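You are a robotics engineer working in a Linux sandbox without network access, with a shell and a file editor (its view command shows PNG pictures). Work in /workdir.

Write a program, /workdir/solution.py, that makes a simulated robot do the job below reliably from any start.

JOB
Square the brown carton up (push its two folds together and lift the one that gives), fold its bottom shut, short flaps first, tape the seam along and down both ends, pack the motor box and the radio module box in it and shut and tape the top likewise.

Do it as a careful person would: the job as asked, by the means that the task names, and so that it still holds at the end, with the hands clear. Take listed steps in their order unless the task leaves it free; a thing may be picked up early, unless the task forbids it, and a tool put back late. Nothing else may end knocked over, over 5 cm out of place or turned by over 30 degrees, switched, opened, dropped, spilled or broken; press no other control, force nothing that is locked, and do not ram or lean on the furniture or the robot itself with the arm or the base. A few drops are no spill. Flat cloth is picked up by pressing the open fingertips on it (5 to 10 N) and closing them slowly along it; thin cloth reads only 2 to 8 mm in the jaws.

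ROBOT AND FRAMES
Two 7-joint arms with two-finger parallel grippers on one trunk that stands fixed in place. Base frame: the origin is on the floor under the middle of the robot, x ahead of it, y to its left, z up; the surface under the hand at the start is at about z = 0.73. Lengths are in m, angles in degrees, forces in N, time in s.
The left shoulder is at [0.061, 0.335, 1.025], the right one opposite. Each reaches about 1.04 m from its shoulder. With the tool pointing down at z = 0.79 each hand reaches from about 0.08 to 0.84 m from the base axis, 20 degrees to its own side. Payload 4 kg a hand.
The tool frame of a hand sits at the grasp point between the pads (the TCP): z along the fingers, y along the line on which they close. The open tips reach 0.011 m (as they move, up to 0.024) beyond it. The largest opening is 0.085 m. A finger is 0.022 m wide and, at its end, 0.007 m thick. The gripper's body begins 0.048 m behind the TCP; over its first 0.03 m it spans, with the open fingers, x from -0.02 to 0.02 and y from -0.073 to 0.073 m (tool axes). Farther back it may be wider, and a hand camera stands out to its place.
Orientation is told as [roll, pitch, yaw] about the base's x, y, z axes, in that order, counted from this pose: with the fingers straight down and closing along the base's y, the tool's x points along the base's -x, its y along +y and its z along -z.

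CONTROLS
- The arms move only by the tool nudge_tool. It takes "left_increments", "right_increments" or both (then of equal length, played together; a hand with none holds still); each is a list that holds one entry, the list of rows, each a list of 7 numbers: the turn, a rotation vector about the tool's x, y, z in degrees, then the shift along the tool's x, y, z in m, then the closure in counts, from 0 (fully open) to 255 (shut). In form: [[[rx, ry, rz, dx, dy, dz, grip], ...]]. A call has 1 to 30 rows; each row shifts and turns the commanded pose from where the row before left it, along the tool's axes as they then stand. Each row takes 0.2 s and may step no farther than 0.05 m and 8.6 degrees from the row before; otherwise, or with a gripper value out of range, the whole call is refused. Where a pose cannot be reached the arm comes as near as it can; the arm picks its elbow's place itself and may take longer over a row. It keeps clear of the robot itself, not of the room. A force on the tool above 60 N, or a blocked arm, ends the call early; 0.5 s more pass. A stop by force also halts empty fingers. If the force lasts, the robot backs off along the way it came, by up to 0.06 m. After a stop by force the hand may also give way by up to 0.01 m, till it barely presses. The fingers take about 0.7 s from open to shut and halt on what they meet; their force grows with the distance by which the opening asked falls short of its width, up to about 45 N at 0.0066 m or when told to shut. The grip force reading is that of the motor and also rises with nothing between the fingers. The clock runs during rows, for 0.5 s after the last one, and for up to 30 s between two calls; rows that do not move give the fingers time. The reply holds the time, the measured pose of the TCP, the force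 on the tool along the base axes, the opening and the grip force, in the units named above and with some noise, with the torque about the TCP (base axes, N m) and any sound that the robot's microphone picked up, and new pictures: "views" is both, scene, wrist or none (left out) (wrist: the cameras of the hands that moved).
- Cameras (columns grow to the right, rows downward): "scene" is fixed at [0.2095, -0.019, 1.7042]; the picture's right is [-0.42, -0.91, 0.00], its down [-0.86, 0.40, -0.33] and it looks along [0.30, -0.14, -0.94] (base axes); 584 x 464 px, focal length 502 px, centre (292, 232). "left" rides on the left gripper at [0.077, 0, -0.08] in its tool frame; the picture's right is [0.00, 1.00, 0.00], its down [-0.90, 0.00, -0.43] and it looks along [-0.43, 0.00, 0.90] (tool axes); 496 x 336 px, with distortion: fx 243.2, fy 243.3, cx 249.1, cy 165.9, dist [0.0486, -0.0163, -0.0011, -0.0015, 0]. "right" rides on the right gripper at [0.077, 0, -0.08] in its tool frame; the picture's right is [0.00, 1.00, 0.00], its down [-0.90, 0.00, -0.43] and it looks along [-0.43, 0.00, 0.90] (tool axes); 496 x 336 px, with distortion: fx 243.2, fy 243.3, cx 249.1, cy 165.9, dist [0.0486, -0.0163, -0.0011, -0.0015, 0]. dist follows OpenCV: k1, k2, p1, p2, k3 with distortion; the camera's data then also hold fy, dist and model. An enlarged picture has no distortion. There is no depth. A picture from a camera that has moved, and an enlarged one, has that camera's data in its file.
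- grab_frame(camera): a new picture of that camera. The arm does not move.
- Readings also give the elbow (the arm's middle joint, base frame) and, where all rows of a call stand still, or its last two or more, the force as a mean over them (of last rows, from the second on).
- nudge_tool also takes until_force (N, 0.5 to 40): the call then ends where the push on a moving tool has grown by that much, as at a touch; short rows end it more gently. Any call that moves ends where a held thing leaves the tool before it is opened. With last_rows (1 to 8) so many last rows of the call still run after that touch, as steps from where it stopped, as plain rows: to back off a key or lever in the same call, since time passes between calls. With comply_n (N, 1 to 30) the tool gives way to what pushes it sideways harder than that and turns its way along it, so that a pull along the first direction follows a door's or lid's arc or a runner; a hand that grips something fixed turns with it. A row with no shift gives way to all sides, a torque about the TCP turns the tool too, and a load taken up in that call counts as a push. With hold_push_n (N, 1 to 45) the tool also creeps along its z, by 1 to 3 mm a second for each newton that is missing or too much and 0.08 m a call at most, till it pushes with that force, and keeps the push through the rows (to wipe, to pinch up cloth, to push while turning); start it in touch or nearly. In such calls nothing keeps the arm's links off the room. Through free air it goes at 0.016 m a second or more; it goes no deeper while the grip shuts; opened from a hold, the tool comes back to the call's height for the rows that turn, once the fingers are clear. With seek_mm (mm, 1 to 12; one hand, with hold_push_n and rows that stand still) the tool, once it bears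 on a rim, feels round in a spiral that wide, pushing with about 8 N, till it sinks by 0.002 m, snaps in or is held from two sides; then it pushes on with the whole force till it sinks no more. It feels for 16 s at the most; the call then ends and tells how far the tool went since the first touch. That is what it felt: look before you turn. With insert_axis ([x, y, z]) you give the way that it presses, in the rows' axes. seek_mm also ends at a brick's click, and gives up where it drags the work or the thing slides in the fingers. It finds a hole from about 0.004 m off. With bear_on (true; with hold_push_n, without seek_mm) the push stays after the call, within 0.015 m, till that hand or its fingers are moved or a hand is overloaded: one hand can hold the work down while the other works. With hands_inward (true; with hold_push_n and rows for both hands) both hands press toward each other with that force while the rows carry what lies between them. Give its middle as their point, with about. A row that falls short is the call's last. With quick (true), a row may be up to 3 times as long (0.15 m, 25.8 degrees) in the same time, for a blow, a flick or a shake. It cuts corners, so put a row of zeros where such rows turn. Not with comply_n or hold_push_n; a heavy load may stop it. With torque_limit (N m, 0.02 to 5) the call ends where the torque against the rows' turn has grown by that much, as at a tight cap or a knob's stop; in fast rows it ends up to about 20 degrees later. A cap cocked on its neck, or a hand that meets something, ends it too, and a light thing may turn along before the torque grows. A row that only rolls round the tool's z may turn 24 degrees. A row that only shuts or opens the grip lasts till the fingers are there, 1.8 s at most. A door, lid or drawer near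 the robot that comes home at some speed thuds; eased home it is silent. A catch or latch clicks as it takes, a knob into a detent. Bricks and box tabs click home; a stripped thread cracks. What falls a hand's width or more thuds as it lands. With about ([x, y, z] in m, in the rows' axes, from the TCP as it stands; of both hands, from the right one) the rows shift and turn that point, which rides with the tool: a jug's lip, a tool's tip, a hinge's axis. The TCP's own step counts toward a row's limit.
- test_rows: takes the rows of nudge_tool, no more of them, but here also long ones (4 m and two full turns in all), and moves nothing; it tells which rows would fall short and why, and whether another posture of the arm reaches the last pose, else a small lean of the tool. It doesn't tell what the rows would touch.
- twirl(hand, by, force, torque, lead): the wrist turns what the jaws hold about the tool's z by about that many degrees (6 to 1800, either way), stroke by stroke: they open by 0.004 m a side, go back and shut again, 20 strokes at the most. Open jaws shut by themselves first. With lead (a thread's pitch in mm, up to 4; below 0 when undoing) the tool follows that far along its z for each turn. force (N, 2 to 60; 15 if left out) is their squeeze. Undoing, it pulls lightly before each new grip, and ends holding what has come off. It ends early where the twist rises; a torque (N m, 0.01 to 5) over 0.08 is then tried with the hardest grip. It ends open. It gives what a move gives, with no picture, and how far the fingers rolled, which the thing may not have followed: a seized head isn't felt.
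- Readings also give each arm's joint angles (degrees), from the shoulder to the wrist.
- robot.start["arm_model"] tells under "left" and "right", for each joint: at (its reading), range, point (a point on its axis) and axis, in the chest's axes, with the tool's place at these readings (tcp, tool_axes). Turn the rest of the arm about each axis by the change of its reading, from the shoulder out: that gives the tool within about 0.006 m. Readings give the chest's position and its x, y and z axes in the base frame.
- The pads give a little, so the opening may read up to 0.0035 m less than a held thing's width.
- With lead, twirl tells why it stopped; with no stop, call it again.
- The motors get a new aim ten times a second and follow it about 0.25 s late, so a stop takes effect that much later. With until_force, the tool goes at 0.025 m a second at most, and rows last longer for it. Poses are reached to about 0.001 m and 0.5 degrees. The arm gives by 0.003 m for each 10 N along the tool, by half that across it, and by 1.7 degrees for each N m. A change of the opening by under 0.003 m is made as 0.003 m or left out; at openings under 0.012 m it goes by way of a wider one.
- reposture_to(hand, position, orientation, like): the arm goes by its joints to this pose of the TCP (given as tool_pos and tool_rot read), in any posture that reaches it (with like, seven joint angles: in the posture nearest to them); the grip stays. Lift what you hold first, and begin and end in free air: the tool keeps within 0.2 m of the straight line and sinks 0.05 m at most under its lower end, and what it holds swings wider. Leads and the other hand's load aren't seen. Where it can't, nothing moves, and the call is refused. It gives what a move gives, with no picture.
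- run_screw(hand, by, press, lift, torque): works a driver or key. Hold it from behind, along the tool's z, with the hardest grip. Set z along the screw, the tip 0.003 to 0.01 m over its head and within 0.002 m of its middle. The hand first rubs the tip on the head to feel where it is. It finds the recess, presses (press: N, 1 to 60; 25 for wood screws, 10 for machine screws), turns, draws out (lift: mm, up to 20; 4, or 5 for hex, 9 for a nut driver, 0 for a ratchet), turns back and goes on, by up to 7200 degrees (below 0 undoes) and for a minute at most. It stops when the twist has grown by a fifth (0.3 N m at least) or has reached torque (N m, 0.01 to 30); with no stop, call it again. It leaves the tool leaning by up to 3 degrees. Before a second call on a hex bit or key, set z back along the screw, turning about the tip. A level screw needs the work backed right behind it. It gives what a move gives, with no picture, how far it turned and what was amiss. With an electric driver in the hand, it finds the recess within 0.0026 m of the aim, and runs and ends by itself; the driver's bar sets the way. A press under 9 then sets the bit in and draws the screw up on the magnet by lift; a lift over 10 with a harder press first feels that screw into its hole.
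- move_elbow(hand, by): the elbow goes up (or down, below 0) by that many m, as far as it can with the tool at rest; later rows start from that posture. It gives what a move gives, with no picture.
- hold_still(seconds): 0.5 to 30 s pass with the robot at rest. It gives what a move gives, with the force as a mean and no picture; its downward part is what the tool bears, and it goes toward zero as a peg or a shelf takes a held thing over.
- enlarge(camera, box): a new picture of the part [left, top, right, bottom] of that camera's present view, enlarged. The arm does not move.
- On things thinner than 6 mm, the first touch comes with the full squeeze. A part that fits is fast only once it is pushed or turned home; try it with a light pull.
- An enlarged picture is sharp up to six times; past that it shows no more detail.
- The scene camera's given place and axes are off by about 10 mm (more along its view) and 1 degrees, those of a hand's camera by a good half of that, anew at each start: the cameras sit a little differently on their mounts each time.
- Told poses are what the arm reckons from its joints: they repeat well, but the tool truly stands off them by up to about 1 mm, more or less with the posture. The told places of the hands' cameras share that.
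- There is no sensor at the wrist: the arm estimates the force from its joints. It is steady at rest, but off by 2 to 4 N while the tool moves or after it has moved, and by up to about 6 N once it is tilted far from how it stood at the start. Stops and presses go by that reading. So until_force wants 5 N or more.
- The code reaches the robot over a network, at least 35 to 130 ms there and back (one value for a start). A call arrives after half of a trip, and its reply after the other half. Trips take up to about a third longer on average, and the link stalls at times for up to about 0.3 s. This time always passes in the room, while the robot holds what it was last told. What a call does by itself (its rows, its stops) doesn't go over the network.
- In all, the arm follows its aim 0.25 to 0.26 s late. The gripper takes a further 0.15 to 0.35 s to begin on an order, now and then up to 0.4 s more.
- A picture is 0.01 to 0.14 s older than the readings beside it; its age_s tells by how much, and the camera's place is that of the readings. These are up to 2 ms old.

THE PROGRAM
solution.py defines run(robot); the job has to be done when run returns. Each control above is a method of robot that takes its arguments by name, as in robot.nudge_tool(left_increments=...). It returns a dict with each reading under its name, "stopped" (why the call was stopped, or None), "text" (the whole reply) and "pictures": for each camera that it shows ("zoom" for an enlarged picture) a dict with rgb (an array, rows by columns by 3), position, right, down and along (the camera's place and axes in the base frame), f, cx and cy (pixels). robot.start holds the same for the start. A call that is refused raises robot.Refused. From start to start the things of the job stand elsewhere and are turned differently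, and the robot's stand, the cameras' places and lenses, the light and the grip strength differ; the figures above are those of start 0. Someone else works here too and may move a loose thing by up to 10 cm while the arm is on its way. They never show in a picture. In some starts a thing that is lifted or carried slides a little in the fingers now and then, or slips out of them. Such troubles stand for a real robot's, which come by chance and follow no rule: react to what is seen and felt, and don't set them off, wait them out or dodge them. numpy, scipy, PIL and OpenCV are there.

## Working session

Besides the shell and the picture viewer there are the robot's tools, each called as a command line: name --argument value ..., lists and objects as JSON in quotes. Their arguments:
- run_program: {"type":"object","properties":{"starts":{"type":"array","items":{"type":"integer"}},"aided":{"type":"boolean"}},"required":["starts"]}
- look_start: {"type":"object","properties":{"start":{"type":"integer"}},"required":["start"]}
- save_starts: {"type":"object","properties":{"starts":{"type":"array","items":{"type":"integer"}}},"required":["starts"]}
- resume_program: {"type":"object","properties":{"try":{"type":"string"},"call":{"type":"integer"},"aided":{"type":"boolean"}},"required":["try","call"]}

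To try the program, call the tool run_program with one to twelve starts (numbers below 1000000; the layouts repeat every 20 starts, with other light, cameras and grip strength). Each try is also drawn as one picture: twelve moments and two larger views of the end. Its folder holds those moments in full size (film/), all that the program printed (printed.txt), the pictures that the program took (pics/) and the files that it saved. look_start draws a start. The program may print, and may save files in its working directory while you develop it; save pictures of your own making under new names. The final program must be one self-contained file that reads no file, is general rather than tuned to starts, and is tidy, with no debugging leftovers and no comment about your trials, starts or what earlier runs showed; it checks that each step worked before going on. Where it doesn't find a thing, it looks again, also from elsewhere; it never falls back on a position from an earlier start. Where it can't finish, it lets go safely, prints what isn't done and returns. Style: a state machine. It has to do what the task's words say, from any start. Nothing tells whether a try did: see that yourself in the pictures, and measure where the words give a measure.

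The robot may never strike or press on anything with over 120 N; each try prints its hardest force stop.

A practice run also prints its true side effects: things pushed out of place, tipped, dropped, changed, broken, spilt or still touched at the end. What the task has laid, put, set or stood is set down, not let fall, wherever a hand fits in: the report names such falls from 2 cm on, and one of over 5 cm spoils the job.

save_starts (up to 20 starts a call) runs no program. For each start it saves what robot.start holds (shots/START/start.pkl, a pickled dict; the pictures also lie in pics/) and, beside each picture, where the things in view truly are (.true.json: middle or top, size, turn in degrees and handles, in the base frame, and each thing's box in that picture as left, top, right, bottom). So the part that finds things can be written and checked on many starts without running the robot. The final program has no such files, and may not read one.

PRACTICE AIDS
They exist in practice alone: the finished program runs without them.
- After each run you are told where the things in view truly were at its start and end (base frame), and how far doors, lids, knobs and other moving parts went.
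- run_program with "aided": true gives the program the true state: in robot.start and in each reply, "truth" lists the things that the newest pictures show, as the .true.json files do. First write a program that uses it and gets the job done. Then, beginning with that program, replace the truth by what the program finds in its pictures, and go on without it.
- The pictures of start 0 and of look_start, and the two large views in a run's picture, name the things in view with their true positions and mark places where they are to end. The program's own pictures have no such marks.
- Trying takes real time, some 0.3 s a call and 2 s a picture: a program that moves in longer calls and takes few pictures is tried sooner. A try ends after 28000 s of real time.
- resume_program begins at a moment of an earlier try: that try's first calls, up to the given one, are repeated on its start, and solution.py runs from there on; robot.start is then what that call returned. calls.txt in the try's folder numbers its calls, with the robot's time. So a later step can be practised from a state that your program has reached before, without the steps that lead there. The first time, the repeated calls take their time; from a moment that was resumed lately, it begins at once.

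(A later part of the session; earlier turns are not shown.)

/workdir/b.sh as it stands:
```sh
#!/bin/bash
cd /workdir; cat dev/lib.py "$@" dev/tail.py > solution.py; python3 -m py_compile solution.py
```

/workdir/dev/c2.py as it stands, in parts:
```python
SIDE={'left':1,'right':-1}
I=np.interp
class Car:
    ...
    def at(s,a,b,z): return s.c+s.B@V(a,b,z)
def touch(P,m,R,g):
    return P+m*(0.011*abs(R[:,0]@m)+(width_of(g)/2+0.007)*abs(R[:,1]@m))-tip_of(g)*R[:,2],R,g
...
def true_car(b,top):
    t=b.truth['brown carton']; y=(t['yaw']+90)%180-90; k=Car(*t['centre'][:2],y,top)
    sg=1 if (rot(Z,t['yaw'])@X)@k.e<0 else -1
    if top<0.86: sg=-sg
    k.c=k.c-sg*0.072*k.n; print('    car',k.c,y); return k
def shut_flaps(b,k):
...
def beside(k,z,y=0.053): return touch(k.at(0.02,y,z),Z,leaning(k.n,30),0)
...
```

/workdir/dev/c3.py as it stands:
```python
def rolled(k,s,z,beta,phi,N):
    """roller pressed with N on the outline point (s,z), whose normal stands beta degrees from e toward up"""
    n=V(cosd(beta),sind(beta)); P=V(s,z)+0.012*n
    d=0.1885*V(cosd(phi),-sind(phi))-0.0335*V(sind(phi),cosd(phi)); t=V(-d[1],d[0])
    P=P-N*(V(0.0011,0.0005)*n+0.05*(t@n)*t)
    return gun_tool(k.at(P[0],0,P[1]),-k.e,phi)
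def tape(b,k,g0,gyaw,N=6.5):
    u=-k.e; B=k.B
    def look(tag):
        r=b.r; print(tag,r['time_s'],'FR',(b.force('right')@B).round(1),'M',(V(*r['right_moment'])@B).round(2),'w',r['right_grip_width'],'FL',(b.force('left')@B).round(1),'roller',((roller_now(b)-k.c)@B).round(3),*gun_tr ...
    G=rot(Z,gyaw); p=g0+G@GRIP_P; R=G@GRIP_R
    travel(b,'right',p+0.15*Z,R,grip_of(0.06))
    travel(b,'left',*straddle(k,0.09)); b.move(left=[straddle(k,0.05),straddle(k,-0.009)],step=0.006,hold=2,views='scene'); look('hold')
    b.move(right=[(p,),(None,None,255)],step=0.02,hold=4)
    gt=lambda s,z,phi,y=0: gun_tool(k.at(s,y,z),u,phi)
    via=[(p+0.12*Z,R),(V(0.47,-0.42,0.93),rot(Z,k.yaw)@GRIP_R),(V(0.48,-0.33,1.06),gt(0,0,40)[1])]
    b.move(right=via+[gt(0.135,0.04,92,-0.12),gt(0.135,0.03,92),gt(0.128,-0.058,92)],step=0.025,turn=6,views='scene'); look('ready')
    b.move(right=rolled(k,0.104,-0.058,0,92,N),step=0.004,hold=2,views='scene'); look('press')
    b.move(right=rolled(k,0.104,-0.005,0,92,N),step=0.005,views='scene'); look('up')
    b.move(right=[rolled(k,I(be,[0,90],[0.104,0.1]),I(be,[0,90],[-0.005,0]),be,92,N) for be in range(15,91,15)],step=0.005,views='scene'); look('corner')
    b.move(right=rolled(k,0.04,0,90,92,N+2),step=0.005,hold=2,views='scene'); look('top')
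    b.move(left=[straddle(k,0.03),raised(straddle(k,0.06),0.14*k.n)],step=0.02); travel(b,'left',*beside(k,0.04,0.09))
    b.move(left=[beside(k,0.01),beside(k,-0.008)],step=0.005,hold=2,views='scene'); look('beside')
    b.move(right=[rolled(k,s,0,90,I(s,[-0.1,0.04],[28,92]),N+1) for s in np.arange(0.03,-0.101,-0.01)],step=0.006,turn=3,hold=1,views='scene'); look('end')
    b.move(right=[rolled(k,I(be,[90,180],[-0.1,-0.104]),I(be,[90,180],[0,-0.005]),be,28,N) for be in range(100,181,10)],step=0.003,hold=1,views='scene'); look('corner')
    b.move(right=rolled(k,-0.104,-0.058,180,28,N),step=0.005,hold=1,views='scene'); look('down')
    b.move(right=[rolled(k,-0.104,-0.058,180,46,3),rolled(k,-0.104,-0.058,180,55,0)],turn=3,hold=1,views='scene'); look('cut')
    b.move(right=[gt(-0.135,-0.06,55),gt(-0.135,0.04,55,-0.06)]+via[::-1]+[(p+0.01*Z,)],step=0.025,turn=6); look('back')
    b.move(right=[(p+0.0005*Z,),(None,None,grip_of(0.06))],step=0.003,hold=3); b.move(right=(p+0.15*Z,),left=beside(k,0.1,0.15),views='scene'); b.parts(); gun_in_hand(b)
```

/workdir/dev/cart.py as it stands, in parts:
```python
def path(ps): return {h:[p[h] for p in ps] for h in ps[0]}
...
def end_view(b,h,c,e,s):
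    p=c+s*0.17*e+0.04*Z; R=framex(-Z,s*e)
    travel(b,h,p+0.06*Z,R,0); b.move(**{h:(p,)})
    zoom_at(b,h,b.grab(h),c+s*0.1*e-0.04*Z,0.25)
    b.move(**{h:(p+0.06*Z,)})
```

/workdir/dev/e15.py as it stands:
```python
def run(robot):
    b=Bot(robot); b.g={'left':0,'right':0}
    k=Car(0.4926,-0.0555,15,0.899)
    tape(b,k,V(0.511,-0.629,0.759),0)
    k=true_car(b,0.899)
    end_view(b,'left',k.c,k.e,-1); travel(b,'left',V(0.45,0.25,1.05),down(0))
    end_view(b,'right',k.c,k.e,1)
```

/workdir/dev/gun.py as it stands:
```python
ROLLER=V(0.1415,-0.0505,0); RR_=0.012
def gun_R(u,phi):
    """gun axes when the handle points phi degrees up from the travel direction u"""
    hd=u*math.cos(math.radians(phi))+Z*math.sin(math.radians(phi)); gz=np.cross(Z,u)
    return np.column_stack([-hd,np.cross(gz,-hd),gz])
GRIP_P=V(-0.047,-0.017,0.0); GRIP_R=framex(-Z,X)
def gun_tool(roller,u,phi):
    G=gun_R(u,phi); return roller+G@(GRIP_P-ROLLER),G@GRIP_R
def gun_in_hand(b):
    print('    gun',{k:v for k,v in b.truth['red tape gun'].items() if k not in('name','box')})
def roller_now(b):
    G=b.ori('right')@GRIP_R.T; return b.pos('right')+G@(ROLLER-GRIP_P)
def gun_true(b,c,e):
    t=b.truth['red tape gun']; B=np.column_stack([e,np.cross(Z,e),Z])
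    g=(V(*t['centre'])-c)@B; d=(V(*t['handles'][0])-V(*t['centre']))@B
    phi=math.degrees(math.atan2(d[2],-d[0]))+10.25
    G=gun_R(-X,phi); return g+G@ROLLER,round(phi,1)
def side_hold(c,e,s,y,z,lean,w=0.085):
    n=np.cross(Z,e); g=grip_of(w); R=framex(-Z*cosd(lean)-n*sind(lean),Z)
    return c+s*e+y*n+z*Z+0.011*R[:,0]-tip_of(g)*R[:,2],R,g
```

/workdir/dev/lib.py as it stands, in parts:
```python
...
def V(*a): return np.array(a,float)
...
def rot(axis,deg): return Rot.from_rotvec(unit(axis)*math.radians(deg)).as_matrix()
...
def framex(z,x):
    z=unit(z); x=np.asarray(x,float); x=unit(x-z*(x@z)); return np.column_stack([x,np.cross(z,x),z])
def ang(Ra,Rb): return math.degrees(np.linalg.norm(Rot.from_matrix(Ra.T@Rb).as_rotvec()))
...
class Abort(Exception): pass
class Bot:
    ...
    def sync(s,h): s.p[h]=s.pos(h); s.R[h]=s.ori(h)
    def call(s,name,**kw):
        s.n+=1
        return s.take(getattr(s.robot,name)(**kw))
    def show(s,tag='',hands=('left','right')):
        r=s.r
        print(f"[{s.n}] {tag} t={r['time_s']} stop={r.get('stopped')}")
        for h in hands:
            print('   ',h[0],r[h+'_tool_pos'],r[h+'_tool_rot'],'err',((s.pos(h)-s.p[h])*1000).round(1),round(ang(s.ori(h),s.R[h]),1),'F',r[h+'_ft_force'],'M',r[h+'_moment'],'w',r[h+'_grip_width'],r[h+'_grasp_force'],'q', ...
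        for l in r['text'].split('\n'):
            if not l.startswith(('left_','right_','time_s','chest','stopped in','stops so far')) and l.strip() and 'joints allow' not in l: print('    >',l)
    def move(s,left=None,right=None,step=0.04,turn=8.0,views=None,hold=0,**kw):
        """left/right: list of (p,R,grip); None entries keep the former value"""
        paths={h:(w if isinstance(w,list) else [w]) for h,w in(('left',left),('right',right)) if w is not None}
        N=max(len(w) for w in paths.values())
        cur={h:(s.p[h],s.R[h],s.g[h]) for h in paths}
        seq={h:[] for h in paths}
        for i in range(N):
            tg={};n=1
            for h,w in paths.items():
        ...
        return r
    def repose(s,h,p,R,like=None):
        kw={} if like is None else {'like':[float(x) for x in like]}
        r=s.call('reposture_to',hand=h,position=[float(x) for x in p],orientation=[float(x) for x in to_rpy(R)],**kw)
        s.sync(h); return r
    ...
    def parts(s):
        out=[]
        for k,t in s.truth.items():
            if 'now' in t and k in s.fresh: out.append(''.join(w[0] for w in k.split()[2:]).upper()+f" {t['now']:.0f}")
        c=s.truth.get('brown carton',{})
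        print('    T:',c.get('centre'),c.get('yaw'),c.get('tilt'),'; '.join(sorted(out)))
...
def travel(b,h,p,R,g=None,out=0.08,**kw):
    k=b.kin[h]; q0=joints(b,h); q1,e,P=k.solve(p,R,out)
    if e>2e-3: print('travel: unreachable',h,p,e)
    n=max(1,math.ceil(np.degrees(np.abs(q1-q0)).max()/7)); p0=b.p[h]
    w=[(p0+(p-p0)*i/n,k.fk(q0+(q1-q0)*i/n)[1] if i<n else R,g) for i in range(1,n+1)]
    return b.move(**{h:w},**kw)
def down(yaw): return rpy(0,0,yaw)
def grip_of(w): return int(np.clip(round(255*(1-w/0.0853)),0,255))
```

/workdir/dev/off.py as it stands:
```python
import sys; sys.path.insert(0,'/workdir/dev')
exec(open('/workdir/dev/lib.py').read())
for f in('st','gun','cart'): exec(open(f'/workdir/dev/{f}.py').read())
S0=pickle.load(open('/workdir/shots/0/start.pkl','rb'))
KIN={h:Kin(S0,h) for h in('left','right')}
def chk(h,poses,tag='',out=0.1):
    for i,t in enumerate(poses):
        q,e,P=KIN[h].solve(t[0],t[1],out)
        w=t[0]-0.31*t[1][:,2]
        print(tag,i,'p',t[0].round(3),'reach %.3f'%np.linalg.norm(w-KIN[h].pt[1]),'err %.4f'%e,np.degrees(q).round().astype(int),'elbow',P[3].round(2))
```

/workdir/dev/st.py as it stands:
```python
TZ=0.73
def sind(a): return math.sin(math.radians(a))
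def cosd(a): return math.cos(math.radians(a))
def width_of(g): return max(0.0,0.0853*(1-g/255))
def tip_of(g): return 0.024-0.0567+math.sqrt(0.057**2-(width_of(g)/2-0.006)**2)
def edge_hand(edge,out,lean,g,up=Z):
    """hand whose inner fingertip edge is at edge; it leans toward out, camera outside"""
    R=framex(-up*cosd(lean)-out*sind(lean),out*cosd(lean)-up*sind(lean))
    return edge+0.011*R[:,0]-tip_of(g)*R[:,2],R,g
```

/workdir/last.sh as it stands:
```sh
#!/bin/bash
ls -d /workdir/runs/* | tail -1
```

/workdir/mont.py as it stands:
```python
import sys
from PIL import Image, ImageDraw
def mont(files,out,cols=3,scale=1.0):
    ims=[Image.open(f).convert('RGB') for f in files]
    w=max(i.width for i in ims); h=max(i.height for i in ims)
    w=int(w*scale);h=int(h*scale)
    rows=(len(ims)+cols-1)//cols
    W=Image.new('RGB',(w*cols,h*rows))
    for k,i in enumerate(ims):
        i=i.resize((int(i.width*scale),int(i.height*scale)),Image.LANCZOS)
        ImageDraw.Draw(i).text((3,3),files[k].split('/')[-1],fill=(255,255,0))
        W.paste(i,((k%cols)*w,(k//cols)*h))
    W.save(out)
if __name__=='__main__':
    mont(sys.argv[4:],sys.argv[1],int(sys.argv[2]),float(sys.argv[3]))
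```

```bash
cd /workdir; python3 - <<'E'
s=open('dev/lib.py').read()
a=s.index("    def move(s,left=None"); z=s.index("    def repose(")
new='''    def rows(s,paths,step,turn):
        cur={h:(s.p[h],s.R[h],s.g[h]) for h in paths}; seq={h:[] for h in paths}
        for i in range(max(len(w) for w in paths.values())):
            tg={};n=1
            for h,w in paths.items():
                t=tuple(w[min(i,len(w)-1)])+(None,None)
                t=tuple(cur[h][k] if t[k] is None else t[k] for k in range(3)); t=(np.asarray(t[0],float),)+t[1:]
                tg[h]=t
                n=max(n,math.ceil(np.linalg.norm(t[0]-cur[h][0])/step-1e-6),math.ceil(ang(t[1],cur[h][1])/turn-1e-6))
            for h in paths:
                a,b=cur[h],tg[h]; rv=Rot.from_matrix(a[1].T@b[1]).as_rotvec()
                for k in range(1,n+1):
                    seq[h].append((a[0]+(b[0]-a[0])*k/n,a[1]@Rot.from_rotvec(rv*k/n).as_matrix(),b[2]))
                cur[h]=b
        return seq
    def move(s,left=None,right=None,step=0.04,turn=8.0,views=None,hold=0,**kw):
        """left/right: list of (p,R,grip); None entries keep the former value"""
        seq=s.rows({h:(w if isinstance(w,list) else [w]) for h,w in(('left',left),('right',right)) if w is not None},step,turn)
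        for h in seq: seq[h]+=[seq[h][-1]]*hold
        s.heard=[]
        while True:
            args={}; last=len(next(iter(seq.values())))<=30
            for h in seq:
                rows=[];p,R=s.p[h],s.R[h]
                for q,Q,g in seq[h][:30]:
                    rows.append([float(x) for x in Rot.from_matrix(R.T@Q).as_rotvec(degrees=True)]+[float(x) for x in R.T@(q-p)]+[int(g)])
                    p,R=q,Q
                args[h+'_increments']=[rows]; s.p[h],s.R[h],s.g[h]=p,R,g
            if views and last: args['views']=views
            r=s.call('nudge_tool',**args,**kw)
            for l in r['text'].split('\\n'):
                if l.startswith('heard'): s.heard+=l[7:].split(', ')
            if r['stopped']:
                rest={h:[(s.p[h],s.R[h],s.g[h])] for h in s.p}
                for h in s.p: s.sync(h)
                m=re.search(r'row (\\d+)',r['stopped'])
                if 'held thing left' in r['stopped'] and m:
                    print('    (went on:',r['stopped'][:70],')')
                    rest.update({h:seq[h][int(m.group(1))-1:] for h in seq}); seq=s.rows(rest,step*1.01,turn*1.01); continue
                if 'until_force' not in kw: s.show('stop'); raise Abort()
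                return r
            if 'short by' in r['text']:
                print('    SHORT:',[l for l in r['text'].split('\\n') if 'short by' in l])
                for h in seq: s.sync(h)
                s.show('short'); raise Abort()
            if last: return r
            seq={h:w[30:] for h,w in seq.items()}
'''
open('dev/lib.py','w').write(s[:a]+new+s[z:])
s=open('dev/c3.py').read()
s=s.replace("[l for l in r['text'].split('\\n') if 'heard' in l]); b.parts()","b.heard)")
s=s.replace("""    b.move(right=[rolled(k,I(be,[90,180],[-0.1,-0.104]),I(be,[90,180],[0,-0.005]),be,28,N) for be in range(100,181,10)],step=0.003,hold=1,views='scene'); look('corner')
""","""    b.move(right=[gt(-0.118,0.006,28),gt(-0.124,-0.002,28),gt(-0.124,-0.01,28),rolled(k,-0.104,-0.01,180,28,N)],step=0.004,hold=1,views='scene'); look('corner')
""").replace("N=6.5","N=6.0")
open('dev/c3.py','w').write(s)
E
./b.sh dev/st.py dev/gun.py dev/cart.py dev/c2.py dev/c3.py dev/e15.py
```

```text
(no output)
```

resume_program --try "033_start0" --call 53 --aided true

```text
start 0: the program ran to its end; ended at 306 s after 36 calls; force stops 0; side effects: none; picture: runs/040_start0/film.png
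truly, at the start (base frame, m): brown carton middle [0.425, -0.204, 0.732], turned -88.0 degrees; motor box middle [0.496, 0.079, 0.75], turned 68.0 degrees; brown carton inside top [0.383, -0.205, 0.803], turned -88.0 degrees; radio module box middle [0.693, 0.027, 0.746], turned 99.0 degrees; brown carton back wall middle [0.429, -0.344, 0.741], turned to 178.0 degrees (shut 90.0, open 0.0); brown carton back top flap middle [0.513, -0.342, 0.741], turned to 0.0 degrees (shut 90.0, open 0.0); brown carton front top flap middle [0.509, -0.202, 0.732], turned to 0.0 degrees (shut 90.0, open 0.0); brown carton back bottom flap middle [0.345, -0.346, 0.741], turned to 0.0 degrees (shut 90.0, open 0.0); brown carton left wall middle [0.424, -0.174, 0.738], turned to 2.0 degrees (shut 90.0, open 0.0); brown carton left top flap middle [0.504, -0.172, 0.738], turned to 0.0 degrees (shut 90.0, open 0.0); folded orange t-shirt middle [0.49, 0.268, 0.761], turned -89.0 degrees; brown carton front bottom flap middle [0.341, -0.206, 0.732], turned to 0.0 degrees (shut 90.0, open 0.0); brown carton left bottom flap middle [0.345, -0.176, 0.738], turned to 0.0 degrees (shut 90.0, open 0.0); carton leaflet middle [0.827, -0.284, 0.863], turned -94.0 degrees; red tape gun middle [0.511, -0.629, 0.759], turned 0.0 degrees
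truly, at the end (base frame, m): brown carton middle [0.475, 0.018, 0.849], turned -163.0 degrees; motor box middle [0.69, 0.218, 0.75], turned 90.0 degrees; brown carton inside top [0.495, -0.051, 0.891], turned -163.0 degrees; radio module box middle [0.693, 0.027, 0.746], turned 99.0 degrees; brown carton left bottom flap middle [0.559, -0.032, 0.893], turned to 89.8 degrees (shut 90.0, open 0.0); brown carton left wall middle [0.593, -0.022, 0.849], turned to 89.8 degrees (shut 90.0, open 0.0); brown carton front bottom flap middle [0.485, -0.016, 0.897], turned to 90.2 degrees (shut 90.0, open 0.0); brown carton back bottom flap middle [0.506, -0.086, 0.897], turned to 90.1 degrees (shut 90.0, open 0.0); brown carton back wall middle [0.516, -0.12, 0.849], turned to 90.2 degrees (shut 90.0, open 0.0); brown carton left top flap middle [0.593, -0.022, 0.769], turned to 0.0 degrees (shut 90.0, open 0.0); brown carton right bottom flap middle [0.432, -0.07, 0.893], turned to 89.8 degrees (shut 90.0, open 0.0); folded orange t-shirt middle [0.489, 0.27, 0.761], turned -90.0 degrees; brown carton front top flap middle [0.475, 0.018, 0.765], turned to 0.9 degrees (shut 90.0, open 0.0); brown carton back top flap middle [0.516, -0.119, 0.765], turned to 1.2 degrees (shut 90.0, open 0.0); brown carton right wall middle [0.398, -0.08, 0.849], turned to 89.8 degrees (shut 90.0, open 0.0); folded orange t-shirt middle [0.493, 0.274, 0.74], turned -92.0 degrees
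truly, parts that move: brown carton back wall turns from 90 (shut) to 0 (open) degrees: 178 at the start, 90.1 to 178 on the way, 90.2 at the end; brown carton back top flap turns from 90 (shut) to 0 (open) degrees: 0 at the start, -0.1 to 1.5 on the way, 1.2 at the end; brown carton front top flap turns from 90 (shut) to 0 (open) degrees: 0 at the start, -0.2 to 1.4 on the way, 0.9 at the end; brown carton back bottom flap turns from 90 (shut) to 0 (open) degrees: 0 at the start, 0 to 90.3 on the way, 90.1 at the end; brown carton left wall turns from 90 (shut) to 0 (open) degrees: 2 at the start, 2 to 89.9 on the way, 89.8 at the end; brown carton left top flap turns from 90 (shut) to 0 (open) degrees: 0 at the start, 0 to 0 on the way, 0 at the end; brown carton front bottom flap turns from 90 (shut) to 0 (open) degrees: 0 at the start, 0 to 90.2 on the way, 90.2 at the end; brown carton left bottom flap turns from 90 (shut) to 0 (open) degrees: 0 at the start, 0 to 90 on the way, 89.8 at the end
hold 195.3 FR [-0.5  0.2  0.1] M [-0.04 -0.08  0.09] w 0.0604 FL [-1.9 -0.   9.6] roller [-0.007 -0.644  0.01 ] [-0.0004 -0.5587 -0.2149] 10.2 []
ready 211.7 FR [ 0.1 -0.3 -5. ] M [ 0.26 -0.24 -0.06] w 0.0221 FL [-1.9 -0.   9.4] roller [ 0.129 -0.001 -0.059] [ 0.1298  0.0007 -0.0588] 91.9 []
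press 214.3 FR [ 8.2  0.3 -4.1] M [ 0.33 -1.56  0.03] w 0.0224 FL [-4.2  0.6  9.8] roller [ 0.111 -0.001 -0.055] [ 0.1155  0.0008 -0.0572] 88.0 []
up 217.1 FR [ 5.1  0.1 -5.4] M [ 0.17 -1.29 -0.2 ] w 0.0224 FL [-5.5  0.7  9.9] roller [ 0.108 -0.001 -0.004] [ 0.1131  0.0011 -0.0047] 88.6 ['rip', 'rip']
corner 219.0 FR [ 1.2 -0.5 -3.9] M [ 0.   -0.41 -0.01] w 0.0224 FL [-1.2 -0.1  9.2] roller [ 0.103 -0.     0.008] [0.1069 0.0013 0.0061] 90.7 ['rip']
top 222.5 FR [ 1.6 -0.1  4. ] M [ 0.47 -0.1   0.12] w 0.0221 FL [-1.  -0.   8.7] roller [0.044 0.001 0.012] [0.0458 0.0028 0.0117] 91.3 ['rip', 'rip']
    (went on: stopped in row 3 (left hand): the held thing left the tool; the comman )
beside 233.6 FR [2.  0.2 4.4] M [ 0.2  -0.02  0.27] w 0.0221 FL [-1.   3.   9.4] roller [0.043 0.001 0.012] [0.0442 0.0019 0.0112] 91.9 []
end 249.3 FR [-1.7 -0.4  2.2] M [ 0.03 -0.56  0.33] w 0.0221 FL [0.2 2.  9.3] roller [-0.108  0.002  0.003] [-0.1053  0.0027  0.0053] 26.7 ['rip', 'rip', 'rip', 'rip', 'rip', 'rip', 'rip', 'rip']
corner 253.0 FR [-5.3 -1.9 -3.6] M [-0.16  0.69 -0.08] w 0.0221 FL [1.2 1.2 8. ] roller [-0.11   0.002 -0.008] [-0.1105  0.0027 -0.0085] 29.4 ['rip']
down 255.8 FR [-3.2  0.2 -5. ] M [0.11 0.52 0.16] w 0.0221 FL [1.4 1.1 7.6] roller [-0.11   0.003 -0.055] [-0.1096  0.0024 -0.0555] 29.4 ['rip']
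cut 258.5 FR [ 0.3 -0.3 -3.7] M [-0.03 -0.06 -0.16] w 0.0221 FL [0.9 1.6 7.8] roller [-0.115  0.001 -0.058] [-0.1148  0.0015 -0.0589] 55.1 []
back 269.4 FR [-0.7  1.6 -3.3] M [-0.13  0.07  0.07] w 0.0221 FL [0.8 1.8 7.6] roller [-0.007 -0.643 -0.131] [-0.0002 -0.559  -0.2082] 10.9 ['snap']
    T: [0.475, 0.018, 0.849] -163.0 90 BBF 90; BTF 1; BW 90; FBF 90; FTF 1; LBF 90; RBF 90; RTF 0; RW 90
    gun {'centre': [0.511, -0.629, 0.759], 'size': [0.307, 0.125, 0.058], 'yaw': 0.0, 'tilt': 0, 'foot_top_z': [0.73, 0.788], 'handles': [[0.418, -0.645, 0.759]]}
    car [ 0.4961 -0.0509  0.899 ] 17.0
travel: unreachable right [ 0.6586 -0.0012  0.999 ] 0.009619582436609011
```

```bash
cd /workdir; cat $(./last.sh)/printed.txt | cut -c1-250 | head -6; ls $(./last.sh)/pics | grep zoom; python3 mont.py view/m.png 2 1 $(./last.sh)/pics/*zoom.png
```

```text
hold 195.3 FR [-0.5  0.2  0.1] M [-0.04 -0.08  0.09] w 0.0604 FL [-1.9 -0.   9.6] roller [-0.007 -0.644  0.01 ] [-0.0004 -0.5587 -0.2149] 10.2 []
ready 211.7 FR [ 0.1 -0.3 -5. ] M [ 0.26 -0.24 -0.06] w 0.0221 FL [-1.9 -0.   9.4] roller [ 0.129 -0.001 -0.059] [ 0.1298  0.0007 -0.0588] 91.9 []
press 214.3 FR [ 8.2  0.3 -4.1] M [ 0.33 -1.56  0.03] w 0.0224 FL [-4.2  0.6  9.8] roller [ 0.111 -0.001 -0.055] [ 0.1155  0.0008 -0.0572] 88.0 []
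up 217.1 FR [ 5.1  0.1 -5.4] M [ 0.17 -1.29 -0.2 ] w 0.0224 FL [-5.5  0.7  9.9] roller [ 0.108 -0.001 -0.004] [ 0.1131  0.0011 -0.0047] 88.6 ['rip', 'rip']
corner 219.0 FR [ 1.2 -0.5 -3.9] M [ 0.   -0.41 -0.01] w 0.0224 FL [-1.2 -0.1  9.2] roller [ 0.103 -0.     0.008] [0.1069 0.0013 0.0061] 90.7 ['rip']
top 222.5 FR [ 1.6 -0.1  4. ] M [ 0.47 -0.1   0.12] w 0.0221 FL [-1.  -0.   8.7] roller [0.044 0.001 0.012] [0.0458 0.0028 0.0117] 91.3 ['rip', 'rip']
120_zoom.json
120_zoom.png
128_zoom.json
128_zoom.png
```

View /workdir/view/m.png

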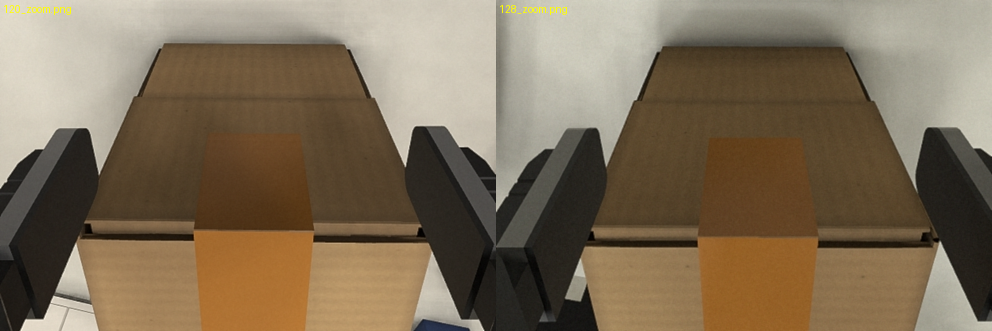

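```bash
cd /workdir; tail -16 runs/040_start0/calls.txt | cut -c1-120; cat >> dev/c3.py <<'E'
def pinch3(c,n,a,gap):
    x=rot(n,a)@np.cross(n,Z); t=24*cosd(a)
    return {h:touch(c+s*n*gap,s*n,rot(x,s*t)@framex(-s*n,x),255) for h,s in SIDE.items()}
def turn(b,c0,yaw0,a0,a1,c1,yaw1,high,hw=0.0735):
    n0=rot(Z,yaw0)@Y; n1=rot(Z,yaw1)@Y; sq=hw-0.006
    o=pinch3(c0+0.2*Z,n0,a0,hw+0.06)
    for h in SIDE: travel(b,h,*o[h])
    b.move(**path([pinch3(c0,n0,a0,hw+0.03),pinch3(c0,n0,a0,hw+0.012)]),step=0.025)
    b.move(**pinch3(c0,n0,a0,sq),step=0.003,hold=2,views='scene'); b.show('pinch'); b.parts()
    w=[pinch3(c0+0.02*Z,n0,a0,sq)]
    for t in np.linspace(0,1,31):
        c=c0*(1-t)+t*c1; c[2]=min(high,c0[2]+0.03+t*0.4,c1[2]+0.03+(1-t)*0.4)
        w.append(pinch3(c,rot(Z,yaw0*(1-t)+yaw1*t)@Y,a0+(a1-a0)*t,sq))
    b.move(**path(w[:17]),step=0.015,turn=7,views='scene'); b.show('half'); b.parts()
    b.move(**path(w[17:]),step=0.015,turn=7,views='scene'); b.show('turned'); b.parts()
    b.move(**path([pinch3(c1+0.008*Z,n1,a1,sq)]),step=0.01)
    b.move(**path([pinch3(c1,n1,a1,sq)]),step=0.003,hold=2,views='scene'); b.show('down'); b.parts()
    b.move(**path([pinch3(c1,n1,a1,hw+0.01)]),step=0.003)
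    b.move(**path([pinch3(c1+0.03*Z,n1,a1,hw+0.04),pinch3(c1+0.2*Z,n1,a1,hw+0.06)]),views='scene'); b.parts()
E
cat > dev/e16.py <<'E'
def run(robot):
    b=Bot(robot); b.g={'left':0,'right':0}
    k=Car(0.495,-0.051,17,0.899)
    print(pinch3(k.c,k.n,0,0.07))
    turn(b,k.at(0,0,-0.083),k.yaw,0,180,V(0.49,-0.06,TZ+0.083),18,0.9)
    print(b.truth['brown carton inside'])
E
./b.sh dev/st.py dev/gun.py dev/cart.py dev/c2.py dev/c3.py dev/e16.py; python3 - <<'E'
exec(open('/workdir/dev/off.py').read())
for f in('c2','c3'): exec(open(f'/workdir/dev/{f}.py').read())
k=Car(0.495,-0.051,17,0.899)
for h in SIDE: chk(h,[pinch3(k.at(0,0,-0.083),k.n,a,0.07)[h] for a in(0,45,90,135,180)],h)
print(pinch3(k.c,k.n,0,0.07),pinch3(k.c,k.n,180,0.07))
E
```

```text
74 265.2 s nudge_tool
75 269.4 s nudge_tool
76 272.3 s nudge_tool
77 273.7 s nudge_tool
78 280.4 s nudge_tool
79 286.2 s nudge_tool
80 287.3 s nudge_tool
81 287.4 s grab_frame
82 287.6 s enlarge
83 288.6 s nudge_tool
84 291.3 s nudge_tool
85 302.4 s nudge_tool
86 303.9 s nudge_tool
87 304.1 s grab_frame
88 304.2 s enlarge
89 306.0 s nudge_tool
left 0 p [0.467 0.04  0.826] reach 0.333 err 0.0000 [ -10   58  -18  128 -113   53  101] elbow [0.41 0.4  1.25]
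left 1 p [0.472 0.041 0.821] reach 0.410 err 0.0000 [-14  68 -16 113 -87  63  43] elbow [0.44 0.43 1.19]
left 2 p [0.468 0.039 0.816] reach 0.379 err 0.0000 [ -14   80  -15  120 -100   78   21] elbow [0.46 0.44 1.1 ]
left 3 p [0.462 0.038 0.821] reach 0.292 err 0.0000 [ -8  73 -16 136  54 -80 168] elbow [0.46 0.39 1.15]
left 4 p [0.467 0.04  0.826] reach 0.333 err 0.0000 [-10  57 -18 128  67 -53 100] elbow [0.41 0.4  1.25]
right 0 p [ 0.523 -0.142  0.826] reach 0.560 err 0.0000 [-18  65 -16  82 -45  75  53] elbow [ 0.42 -0.45  1.2 ]
right 1 p [ 0.528 -0.14   0.821] reach 0.639 err 0.0000 [-13  78 -14  61 -43  97   5] elbow [ 0.46 -0.43  1.11]
right 2 p [ 0.522 -0.141  0.816] reach 0.604 err 0.0000 [-18  82 -14  71 -54  94 -30] elbow [ 0.45 -0.47  1.09]
right 3 p [ 0.518 -0.143  0.821] reach 0.519 err 0.0000 [-23  70 -15  92 -59  74 -68] elbow [ 0.42 -0.49  1.17]
right 4 p [ 0.523 -0.142  0.826] reach 0.560 err 0.0000 [ -18   65  -16   82  -45   75 -127] elbow [ 0.42 -0.45  1.2 ]
{'left': (array([0.4673, 0.0396, 0.9088]), array([[ 0.9563,  0.1189,  0.2671],
       [ 0.2924, -0.389 , -0.8736],
       [-0.    ,  0.9135, -0.4067]]), 255), 'right': (array([ 0.5227, -0.1416,  0.9088]), array([[ 0.9563,  0.1189, -0.2671],
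       [ 0.2924, -0.389 ,  0.8736],
       [ 0.    , -0.9135, -0.4067]]), 255)} {'left': (array([0.4673, 0.0396, 0.9088]), array([[-0.9563, -0.1189,  0.2671],
       [-0.2924,  0.389 , -0.8736],
       [-0.    , -0.9135, -0.4067]]), 255), 'right': (array([ 0.5227, -0.1416,  0.9088]), array([[-0.9563, -0.1189, -0.2671],
       [-0.2924,  0.389 ,  0.8736],
       [-0.    ,  0.9135, -0.4067]]), 255)}
```

resume_program --try "040_start0" --call 78 --aided true

```text
start 0: the program ran to its end; ended at 308 s after 10 calls; force stops 0; side effects: none; picture: runs/041_start0/film.png
truly, at the start (base frame, m): brown carton middle [0.425, -0.204, 0.732], turned -88.0 degrees; motor box middle [0.496, 0.079, 0.75], turned 68.0 degrees; brown carton inside top [0.383, -0.205, 0.803], turned -88.0 degrees; radio module box middle [0.693, 0.027, 0.746], turned 99.0 degrees; brown carton back wall middle [0.429, -0.344, 0.741], turned to 178.0 degrees (shut 90.0, open 0.0); brown carton back top flap middle [0.513, -0.342, 0.741], turned to 0.0 degrees (shut 90.0, open 0.0); brown carton front top flap middle [0.509, -0.202, 0.732], turned to 0.0 degrees (shut 90.0, open 0.0); brown carton back bottom flap middle [0.345, -0.346, 0.741], turned to 0.0 degrees (shut 90.0, open 0.0); brown carton left wall middle [0.424, -0.174, 0.738], turned to 2.0 degrees (shut 90.0, open 0.0); brown carton left top flap middle [0.504, -0.172, 0.738], turned to 0.0 degrees (shut 90.0, open 0.0); folded orange t-shirt middle [0.49, 0.268, 0.761], turned -89.0 degrees; brown carton front bottom flap middle [0.341, -0.206, 0.732], turned to 0.0 degrees (shut 90.0, open 0.0); brown carton left bottom flap middle [0.345, -0.176, 0.738], turned to 0.0 degrees (shut 90.0,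 open 0.0); carton leaflet middle [0.827, -0.284, 0.863], turned -94.0 degrees; red tape gun middle [0.511, -0.629, 0.759], turned 0.0 degrees
truly, at the end (base frame, m): brown carton middle [0.468, 0.009, 0.78], turned 19.0 degrees; motor box middle [0.69, 0.218, 0.75], turned 90.0 degrees; brown carton inside top [0.492, -0.059, 0.738], turned 19.0 degrees; radio module box middle [0.693, 0.027, 0.746], turned 99.0 degrees; brown carton front top flap middle [0.469, 0.009, 0.864], turned to 0.4 degrees (shut 90.0, open 0.0); brown carton back top flap middle [0.515, -0.126, 0.864], turned to 1.2 degrees (shut 90.0, open 0.0); brown carton right top flap middle [0.588, -0.026, 0.86], turned to 0.1 degrees (shut 90.0, open 0.0); brown carton left top flap middle [0.396, -0.092, 0.86], turned to 0.0 degrees (shut 90.0, open 0.0); brown carton back wall middle [0.515, -0.127, 0.78], turned to 90.2 degrees (shut 90.0, open 0.0); brown carton right wall middle [0.588, -0.026, 0.78], turned to 89.8 degrees (shut 90.0, open 0.0); brown carton left wall middle [0.396, -0.092, 0.78], turned to 89.8 degrees (shut 90.0, open 0.0); brown carton front bottom flap middle [0.48, -0.025, 0.732], turned to 90.1 degrees (shut 90.0, open 0.0); brown carton back bottom flap middle [0.504, -0.093, 0.732], turned to 90.0 degrees (shut 90.0, open 0.0); folded orange t-shirt middle [0.489, 0.27, 0.761], turned -90.0 degrees; brown carton right bottom flap middle [0.554, -0.038, 0.736], turned to 89.8 degrees (shut 90.0, open 0.0); brown carton left bottom flap middle [0.429, -0.081, 0.736], turned to 89.8 degrees (shut 90.0, open 0.0)
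truly, parts that move: brown carton back wall turns from 90 (shut) to 0 (open) degrees: 178 at the start, 90.1 to 178 on the way, 90.2 at the end; brown carton back top flap turns from 90 (shut) to 0 (open) degrees: 0 at the start, -0.1 to 1.5 on the way, 1.2 at the end; brown carton front top flap turns from 90 (shut) to 0 (open) degrees: 0 at the start, -0.2 to 1.4 on the way, 0.4 at the end; brown carton back bottom flap turns from 90 (shut) to 0 (open) degrees: 0 at the start, 0 to 90.3 on the way, 90 at the end; brown carton left wall turns from 90 (shut) to 0 (open) degrees: 2 at the start, 2 to 89.8 on the way, 89.8 at the end; brown carton left top flap turns from 90 (shut) to 0 (open) degrees: 0 at the start, 0 to 0 on the way, 0 at the end; brown carton front bottom flap turns from 90 (shut) to 0 (open) degrees: 0 at the start, 0 to 90.2 on the way, 90.1 at the end; brown carton left bottom flap turns from 90 (shut) to 0 (open) degrees: 0 at the start, 0 to 90 on the way, 89.8 at the end
{'left': (array([0.4673, 0.0396, 0.9088]), array([[ 0.9563,  0.1189,  0.2671],
       [ 0.2924, -0.389 , -0.8736],
       [-0.    ,  0.9135, -0.4067]]), 255), 'right': (array([ 0.5227, -0.1416,  0.9088]), array([[ 0.9563,  0.1189, -0.2671],
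       [ 0.2924, -0.389 ,  0.8736],
       [ 0.    , -0.9135, -0.4067]]), 255)}
[4] pinch t=292.8 stop=None
    l [0.4677, 0.0401, 0.8253] [66.1, 0.1, -162.6] err [-0.3  2.9 -0.5] 0.4 F [-1.7, 8.2, -0.5] M [-0.25, -0.02, -0.23] w 0.0 32.8 q [-9, 57, -16, 128, -113, 54, 100]
    r [0.5261, -0.1433, 0.8277] [-66.0, 0.2, -163.3] err [ 4.1 -4.1  1.9] 0.4 F [2.8, -5.2, 1.0] M [0.02, -0.34, -0.08] w 0.0 36.0 q [-32, 74, -46, 81, -17, 63, 32]
    T: [0.476, 0.017, 0.849] -163.0 90 BBF 90; BTF 1; BW 90; FBF 90; FTF 0; LBF 90; RBF 90; RTF 0; RW 90
[5] half t=297.1 stop=None
    l [0.4643, 0.0362, 0.8993] [144.0, -89.6, 143.7] err [-0.7  4.5 -0.7] 0.4 F [-2.5, 10.5, -0.1] M [0.21, -0.07, -0.44] w 0.0 34.8 q [-25, 72, -32, 127, -102, 61, 21]
    r [0.5248, -0.1488, 0.8994] [-58.9, -89.8, 165.8] err [ 4.8 -6.1 -0.6] 0.6 F [3.2, -9.6, 1.5] M [-0.04, -0.27, 0.13] w 0.0 35.0 q [-27, 75, -31, 75, -44, 87, -41]
    T: [0.504, 0.022, 0.899] 49.0 89 BBF 90; BTF 1; BW 90; FBF 90; FTF 0; LTF 0; LW 90; RTF 0; RW 90
[6] turned t=300.7 stop=None
    l [0.4607, 0.03, 0.8529] [-66.0, 0.0, 18.1] err [-0.8  2.3  0.1] 0.1 F [-1.2, 6.6, -1.7] M [-0.03, -0.1, -0.26] w 0.0 32.4 q [-33, 73, -58, 130, -149, 21, -34]
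    r [0.5219, -0.1527, 0.8532] [65.7, 0.0, 17.7] err [ 3.4 -5.   0.4] 0.4 F [2.5, -5.8, -1.8] M [0.16, -0.09, 0.24] w 0.0 36.6 q [-14, 61, -7, 82, -49, 81, -125]
    T: [0.468, 0.006, 0.81] 19.0 89 BBF 90; BTF 1; BW 90; FBF 90; FTF 0; LBF 90; LTF 0; LW 90; RBF 90; RTF 0; RW 90
[8] down t=303.6 stop=None
    l [0.4608, 0.03, 0.8233] [-66.0, -0.2, 18.1] err [-0.7  2.3  0.5] 0.2 F [-1.1, 6.9, 1.2] M [0.27, -0.09, -0.43] w 0.0 32.5 q [-32, 77, -55, 129, -146, 23, -32]
    r [0.5224, -0.1525, 0.8241] [65.6, -0.1, 17.7] err [ 3.9 -4.8  1.3] 0.5 F [1.3, -5.0, -0.5] M [0.1, -0.5, 0.12] w 0.0 36.0 q [-13, 64, -7, 81, -49, 80, -123]
    T: [0.469, 0.006, 0.78] 19.0 89 BBF 90; BTF 1; BW 90; FBF 90; FTF 0; LBF 90; LTF 0; LW 90; RBF 90; RTF 0; RW 90
    T: [0.468, 0.009, 0.78] 19.0 90 BBF 90; BTF 1; BW 90; FBF 90; FTF 0; LBF 90; LTF 0; LW 90; RBF 90; RTF 0; RW 90
{'name': 'brown carton inside', 'top': [0.492, -0.059, 0.738], 'size': [0.188, 0.128], 'yaw': 19.0}
```

```bash
cd /workdir; cat $(./last.sh)/printed.txt | cut -c1-250 | tail -n +6 | head -8
```

```text
[4] pinch t=292.8 stop=None
    l [0.4677, 0.0401, 0.8253] [66.1, 0.1, -162.6] err [-0.3  2.9 -0.5] 0.4 F [-1.7, 8.2, -0.5] M [-0.25, -0.02, -0.23] w 0.0 32.8 q [-9, 57, -16, 128, -113, 54, 100]
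    r [0.5261, -0.1433, 0.8277] [-66.0, 0.2, -163.3] err [ 4.1 -4.1  1.9] 0.4 F [2.8, -5.2, 1.0] M [0.02, -0.34, -0.08] w 0.0 36.0 q [-32, 74, -46, 81, -17, 63, 32]
    T: [0.476, 0.017, 0.849] -163.0 90 BBF 90; BTF 1; BW 90; FBF 90; FTF 0; LBF 90; RBF 90; RTF 0; RW 90
[5] half t=297.1 stop=None
    l [0.4643, 0.0362, 0.8993] [144.0, -89.6, 143.7] err [-0.7  4.5 -0.7] 0.4 F [-2.5, 10.5, -0.1] M [0.21, -0.07, -0.44] w 0.0 34.8 q [-25, 72, -32, 127, -102, 61, 21]
    r [0.5248, -0.1488, 0.8994] [-58.9, -89.8, 165.8] err [ 4.8 -6.1 -0.6] 0.6 F [3.2, -9.6, 1.5] M [-0.04, -0.27, 0.13] w 0.0 35.0 q [-27, 75, -31, 75, -44, 87, -41]
    T: [0.504, 0.022, 0.899] 49.0 89 BBF 90; BTF 1; BW 90; FBF 90; FTF 0; LTF 0; LW 90; RTF 0; RW 90
```

```bash
cd /workdir; python3 - <<'E'
s=open('dev/c3.py').read()
s=s.replace("beside(k,-0.008)]","beside(k,-0.011)]")
s=s.replace("rolled(k,-0.104,-0.01,180,28,N)]","rolled(k,-0.104,-0.01,180,28,N+1.5)]").replace("rolled(k,-0.104,-0.058,180,28,N),","rolled(k,-0.104,-0.058,180,28,N+1.5),")
s=s.replace("[rolled(k,-0.104,-0.058,180,46,3),rolled(k,-0.104,-0.058,180,55,0)]","[rolled(k,-0.104,-0.058,180,46,N),rolled(k,-0.104,-0.058,180,56,N-2)]")
s+='''
def pack(b,k,name,w,h,s,cam):
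    m=b.truth[name]; c=V(*m['centre']); print(m)
    yaw=(m['yaw']-90)%180+90
    tip=lambda p,g: V(p[0],p[1],p[2]+tip_of(g))
    g1=grip_of(w-0.008); g0=grip_of(w+0.012); p=tip(V(c[0],c[1],TZ+h-0.02),grip_of(w))
    travel(b,'left',p+0.1*Z,down(yaw),0); b.move(left=[(p,),(None,None,g1)],step=0.02,hold=2); b.show('grip',['left'])
    q=k.at(s,0,0); q[2]=p[2]+0.008; R=framex(-Z,cam*k.e)
    b.move(left=(V(p[0],p[1],0.96),)); travel(b,'left',V(q[0],q[1],0.96),R)
    for z in(0.88,0.83,0.80,q[2]+0.006):
        b.move(left=(V(q[0],q[1],z),),step=0.015,views='both'); b.show('z',['left']); b.parts()
    b.move(left=(q,),step=0.002,hold=2); b.show('down',['left'])
    b.move(left=(None,None,g0),hold=2); b.move(left=(V(q[0],q[1],0.98),),step=0.02,views='both'); b.parts(); print(b.truth[name])
'''
open('dev/c3.py','w').write(s)
E
cat > dev/e17.py <<'E'
def run(robot):
    b=Bot(robot); b.g={'left':255,'right':255}
    k=Car(0.492,-0.059,19,0.83)
    b.truth['motor box']=dict(centre=[0.69,0.218,0.75],yaw=180); b.truth['radio module box']=dict(centre=[0.693,0.027,0.746],yaw=99)
    pack(b,k,'radio module box',0.052,0.032,0.043,-1)
    b.truth['motor box']=dict(centre=[0.69,0.218,0.75],yaw=180)
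    pack(b,k,'motor box',0.056,0.04,-0.055,1)
    k=true_car(b,0.83)
    shut_flaps(b,k)
    k=true_car(b,0.83)
    tape(b,k,V(0.511,-0.629,0.759),0)
    k=true_car(b,0.83)
    end_view(b,'left',k.c,k.e,-1); travel(b,'left',V(0.45,0.25,1.05),down(0))
    end_view(b,'right',k.c,k.e,1)
E
./b.sh dev/st.py dev/gun.py dev/cart.py dev/c2.py dev/c3.py dev/e17.py
```

```text
(no output)
```

resume_program --try "041_start0" --call 88 --aided true

```text
start 0: the program ran to its end; ended at 325 s after 4 calls; force stops 0; side effects: mended radio is still touched; picture: runs/042_start0/film.png
truly, at the start (base frame, m): brown carton middle [0.425, -0.204, 0.732], turned -88.0 degrees; motor box middle [0.496, 0.079, 0.75], turned 68.0 degrees; brown carton inside top [0.383, -0.205, 0.803], turned -88.0 degrees; radio module box middle [0.693, 0.027, 0.746], turned 99.0 degrees; brown carton back wall middle [0.429, -0.344, 0.741], turned to 178.0 degrees (shut 90.0, open 0.0); brown carton back top flap middle [0.513, -0.342, 0.741], turned to 0.0 degrees (shut 90.0, open 0.0); brown carton front top flap middle [0.509, -0.202, 0.732], turned to 0.0 degrees (shut 90.0, open 0.0); brown carton back bottom flap middle [0.345, -0.346, 0.741], turned to 0.0 degrees (shut 90.0, open 0.0); brown carton left wall middle [0.424, -0.174, 0.738], turned to 2.0 degrees (shut 90.0, open 0.0); brown carton left top flap middle [0.504, -0.172, 0.738], turned to 0.0 degrees (shut 90.0, open 0.0); folded orange t-shirt middle [0.49, 0.268, 0.761], turned -89.0 degrees; brown carton front bottom flap middle [0.341, -0.206, 0.732], turned to 0.0 degrees (shut 90.0, open 0.0); brown carton left bottom flap middle [0.345, -0.176, 0.738], turned to 0.0 degrees (shut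 90.0, open 0.0); carton leaflet middle [0.827, -0.284, 0.863], turned -94.0 degrees; red tape gun middle [0.511, -0.629, 0.759], turned 0.0 degrees
truly, at the end (base frame, m): brown carton middle [0.468, 0.009, 0.78], turned 19.0 degrees; motor box middle [0.69, 0.218, 0.75], turned 90.0 degrees; brown carton inside top [0.492, -0.059, 0.738], turned 19.0 degrees; radio module box middle [0.691, 0.028, 0.929], turned 99.0 degrees; brown carton right top flap middle [0.588, -0.026, 0.86], turned to 0.1 degrees (shut 90.0, open 0.0); brown carton back top flap middle [0.515, -0.126, 0.864], turned to 1.2 degrees (shut 90.0, open 0.0); brown carton right wall middle [0.588, -0.026, 0.78], turned to 89.8 degrees (shut 90.0, open 0.0); brown carton front top flap middle [0.469, 0.009, 0.864], turned to 0.4 degrees (shut 90.0, open 0.0); brown carton left top flap middle [0.396, -0.092, 0.86], turned to 0.0 degrees (shut 90.0, open 0.0); brown carton back wall middle [0.515, -0.127, 0.78], turned to 90.2 degrees (shut 90.0, open 0.0); brown carton right bottom flap middle [0.554, -0.038, 0.736], turned to 89.8 degrees (shut 90.0, open 0.0); brown carton front bottom flap middle [0.48, -0.025, 0.732], turned to 90.1 degrees (shut 90.0, open 0.0); brown carton left wall middle [0.396, -0.092, 0.78], turned to 89.8 degrees (shut 90.0, open 0.0); brown carton back bottom flap middle [0.504, -0.093, 0.732], turned to 90.0 degrees (shut 90.0, open 0.0); brown carton left bottom flap middle [0.429, -0.081, 0.736], turned to 89.8 degrees (shut 90.0, open 0.0); carton leaflet middle [0.827, -0.284, 0.863], turned -94.0 degrees
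truly, parts that move: brown carton back wall turns from 90 (shut) to 0 (open) degrees: 178 at the start, 90.2 to 178 on the way, 90.2 at the end; brown carton back top flap turns from 90 (shut) to 0 (open) degrees: 0 at the start, 0 to 1.2 on the way, 1.2 at the end; brown carton front top flap turns from 90 (shut) to 0 (open) degrees: 0 at the start, 0 to 0.9 on the way, 0.4 at the end; brown carton back bottom flap turns from 90 (shut) to 0 (open) degrees: 0 at the start, 0 to 90.1 on the way, 90 at the end; brown carton left wall turns from 90 (shut) to 0 (open) degrees: 2 at the start, 2 to 89.8 on the way, 89.8 at the end; brown carton left top flap turns from 90 (shut) to 0 (open) degrees: 0 at the start, 0 to 0 on the way, 0 at the end; brown carton front bottom flap turns from 90 (shut) to 0 (open) degrees: 0 at the start, 0 to 90.2 on the way, 90.1 at the end; brown carton left bottom flap turns from 90 (shut) to 0 (open) degrees: 0 at the start, 0 to 89.8 on the way, 89.8 at the end
{'centre': [0.693, 0.027, 0.746], 'yaw': 99}
travel: unreachable left [0.693  0.027  0.8627] 0.0031511159960858994
[3] grip t=322.8 stop=None
    l [0.6915, 0.0263, 0.7633] [0.2, 0.2, 99.1] err [-1.5 -0.7  0.6] 0.3 F [-1.0, 0.6, 0.8] M [0.02, -0.01, -0.01] w 0.0508 42.8 q [25, 71, 1, 34, -1, 74, 56]
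    SHORT: ['left hand out of reach, approached as far as the arm can: row 5 (row 5: joint 4 at its end (1 is at the shoulder); short by 0.014 m and 0.0 degrees)']
[4] short t=325.2 stop=None
    l [0.6906, 0.0274, 0.9467] [-0.1, 0.4, 99.1] err [0. 0. 0.] 0.0 F [0.6, 0.4, -0.9] M [-0.08, 0.16, -0.15] w 0.0508 42.5 q [25, 70, 2, 1, -2, 107, 55]
    r [0.5406, -0.2114, 1.0239] [66.0, 0.0, 17.9] err [-0.1  0.  -0.1] 0.0 F [1.2, 0.3, -0.1] M [0.06, -0.28, 0.04] w 0.0 36.1 q [-18, 48, -7, 71, -48, 100, -141]
    > left hand out of reach, approached as far as the arm can: row 5 (row 5: joint 4 at its end (1 is at the shoulder); short by 0.014 m and 0.0 degrees)
ABORTED
```

```bash
cd /workdir; cat $(./last.sh)/printed.txt | cut -c1-170 | head -60
```

```text
{'centre': [0.693, 0.027, 0.746], 'yaw': 99}
travel: unreachable left [0.693  0.027  0.8627] 0.0031511159960858994
[3] grip t=322.8 stop=None
    l [0.6915, 0.0263, 0.7633] [0.2, 0.2, 99.1] err [-1.5 -0.7  0.6] 0.3 F [-1.0, 0.6, 0.8] M [0.02, -0.01, -0.01] w 0.0508 42.8 q [25, 71, 1, 34, -1, 74, 56]
    SHORT: ['left hand out of reach, approached as far as the arm can: row 5 (row 5: joint 4 at its end (1 is at the shoulder); short by 0.014 m and 0.0 degrees)']
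[4] short t=325.2 stop=None
    l [0.6906, 0.0274, 0.9467] [-0.1, 0.4, 99.1] err [0. 0. 0.] 0.0 F [0.6, 0.4, -0.9] M [-0.08, 0.16, -0.15] w 0.0508 42.5 q [25, 70, 2, 1, -2, 107, 55]
    r [0.5406, -0.2114, 1.0239] [66.0, 0.0, 17.9] err [-0.1  0.  -0.1] 0.0 F [1.2, 0.3, -0.1] M [0.06, -0.28, 0.04] w 0.0 36.1 q [-18, 48, -7, 71, -48, 100, -141]
    > left hand out of reach, approached as far as the arm can: row 5 (row 5: joint 4 at its end (1 is at the shoulder); short by 0.014 m and 0.0 degrees)
ABORTED
```

```bash
cd /workdir; python3 - <<'E'
s=open('dev/c3.py').read()
s=s.replace("b.move(left=(V(p[0],p[1],0.96),)); travel","b.move(left=[(V(p[0],p[1],0.84),),(V(0.62,0.15,0.96),)]); travel")
open('dev/c3.py','w').write(s)
E
./b.sh dev/st.py dev/gun.py dev/cart.py dev/c2.py dev/c3.py dev/e17.py
```

```text
(no output)
```

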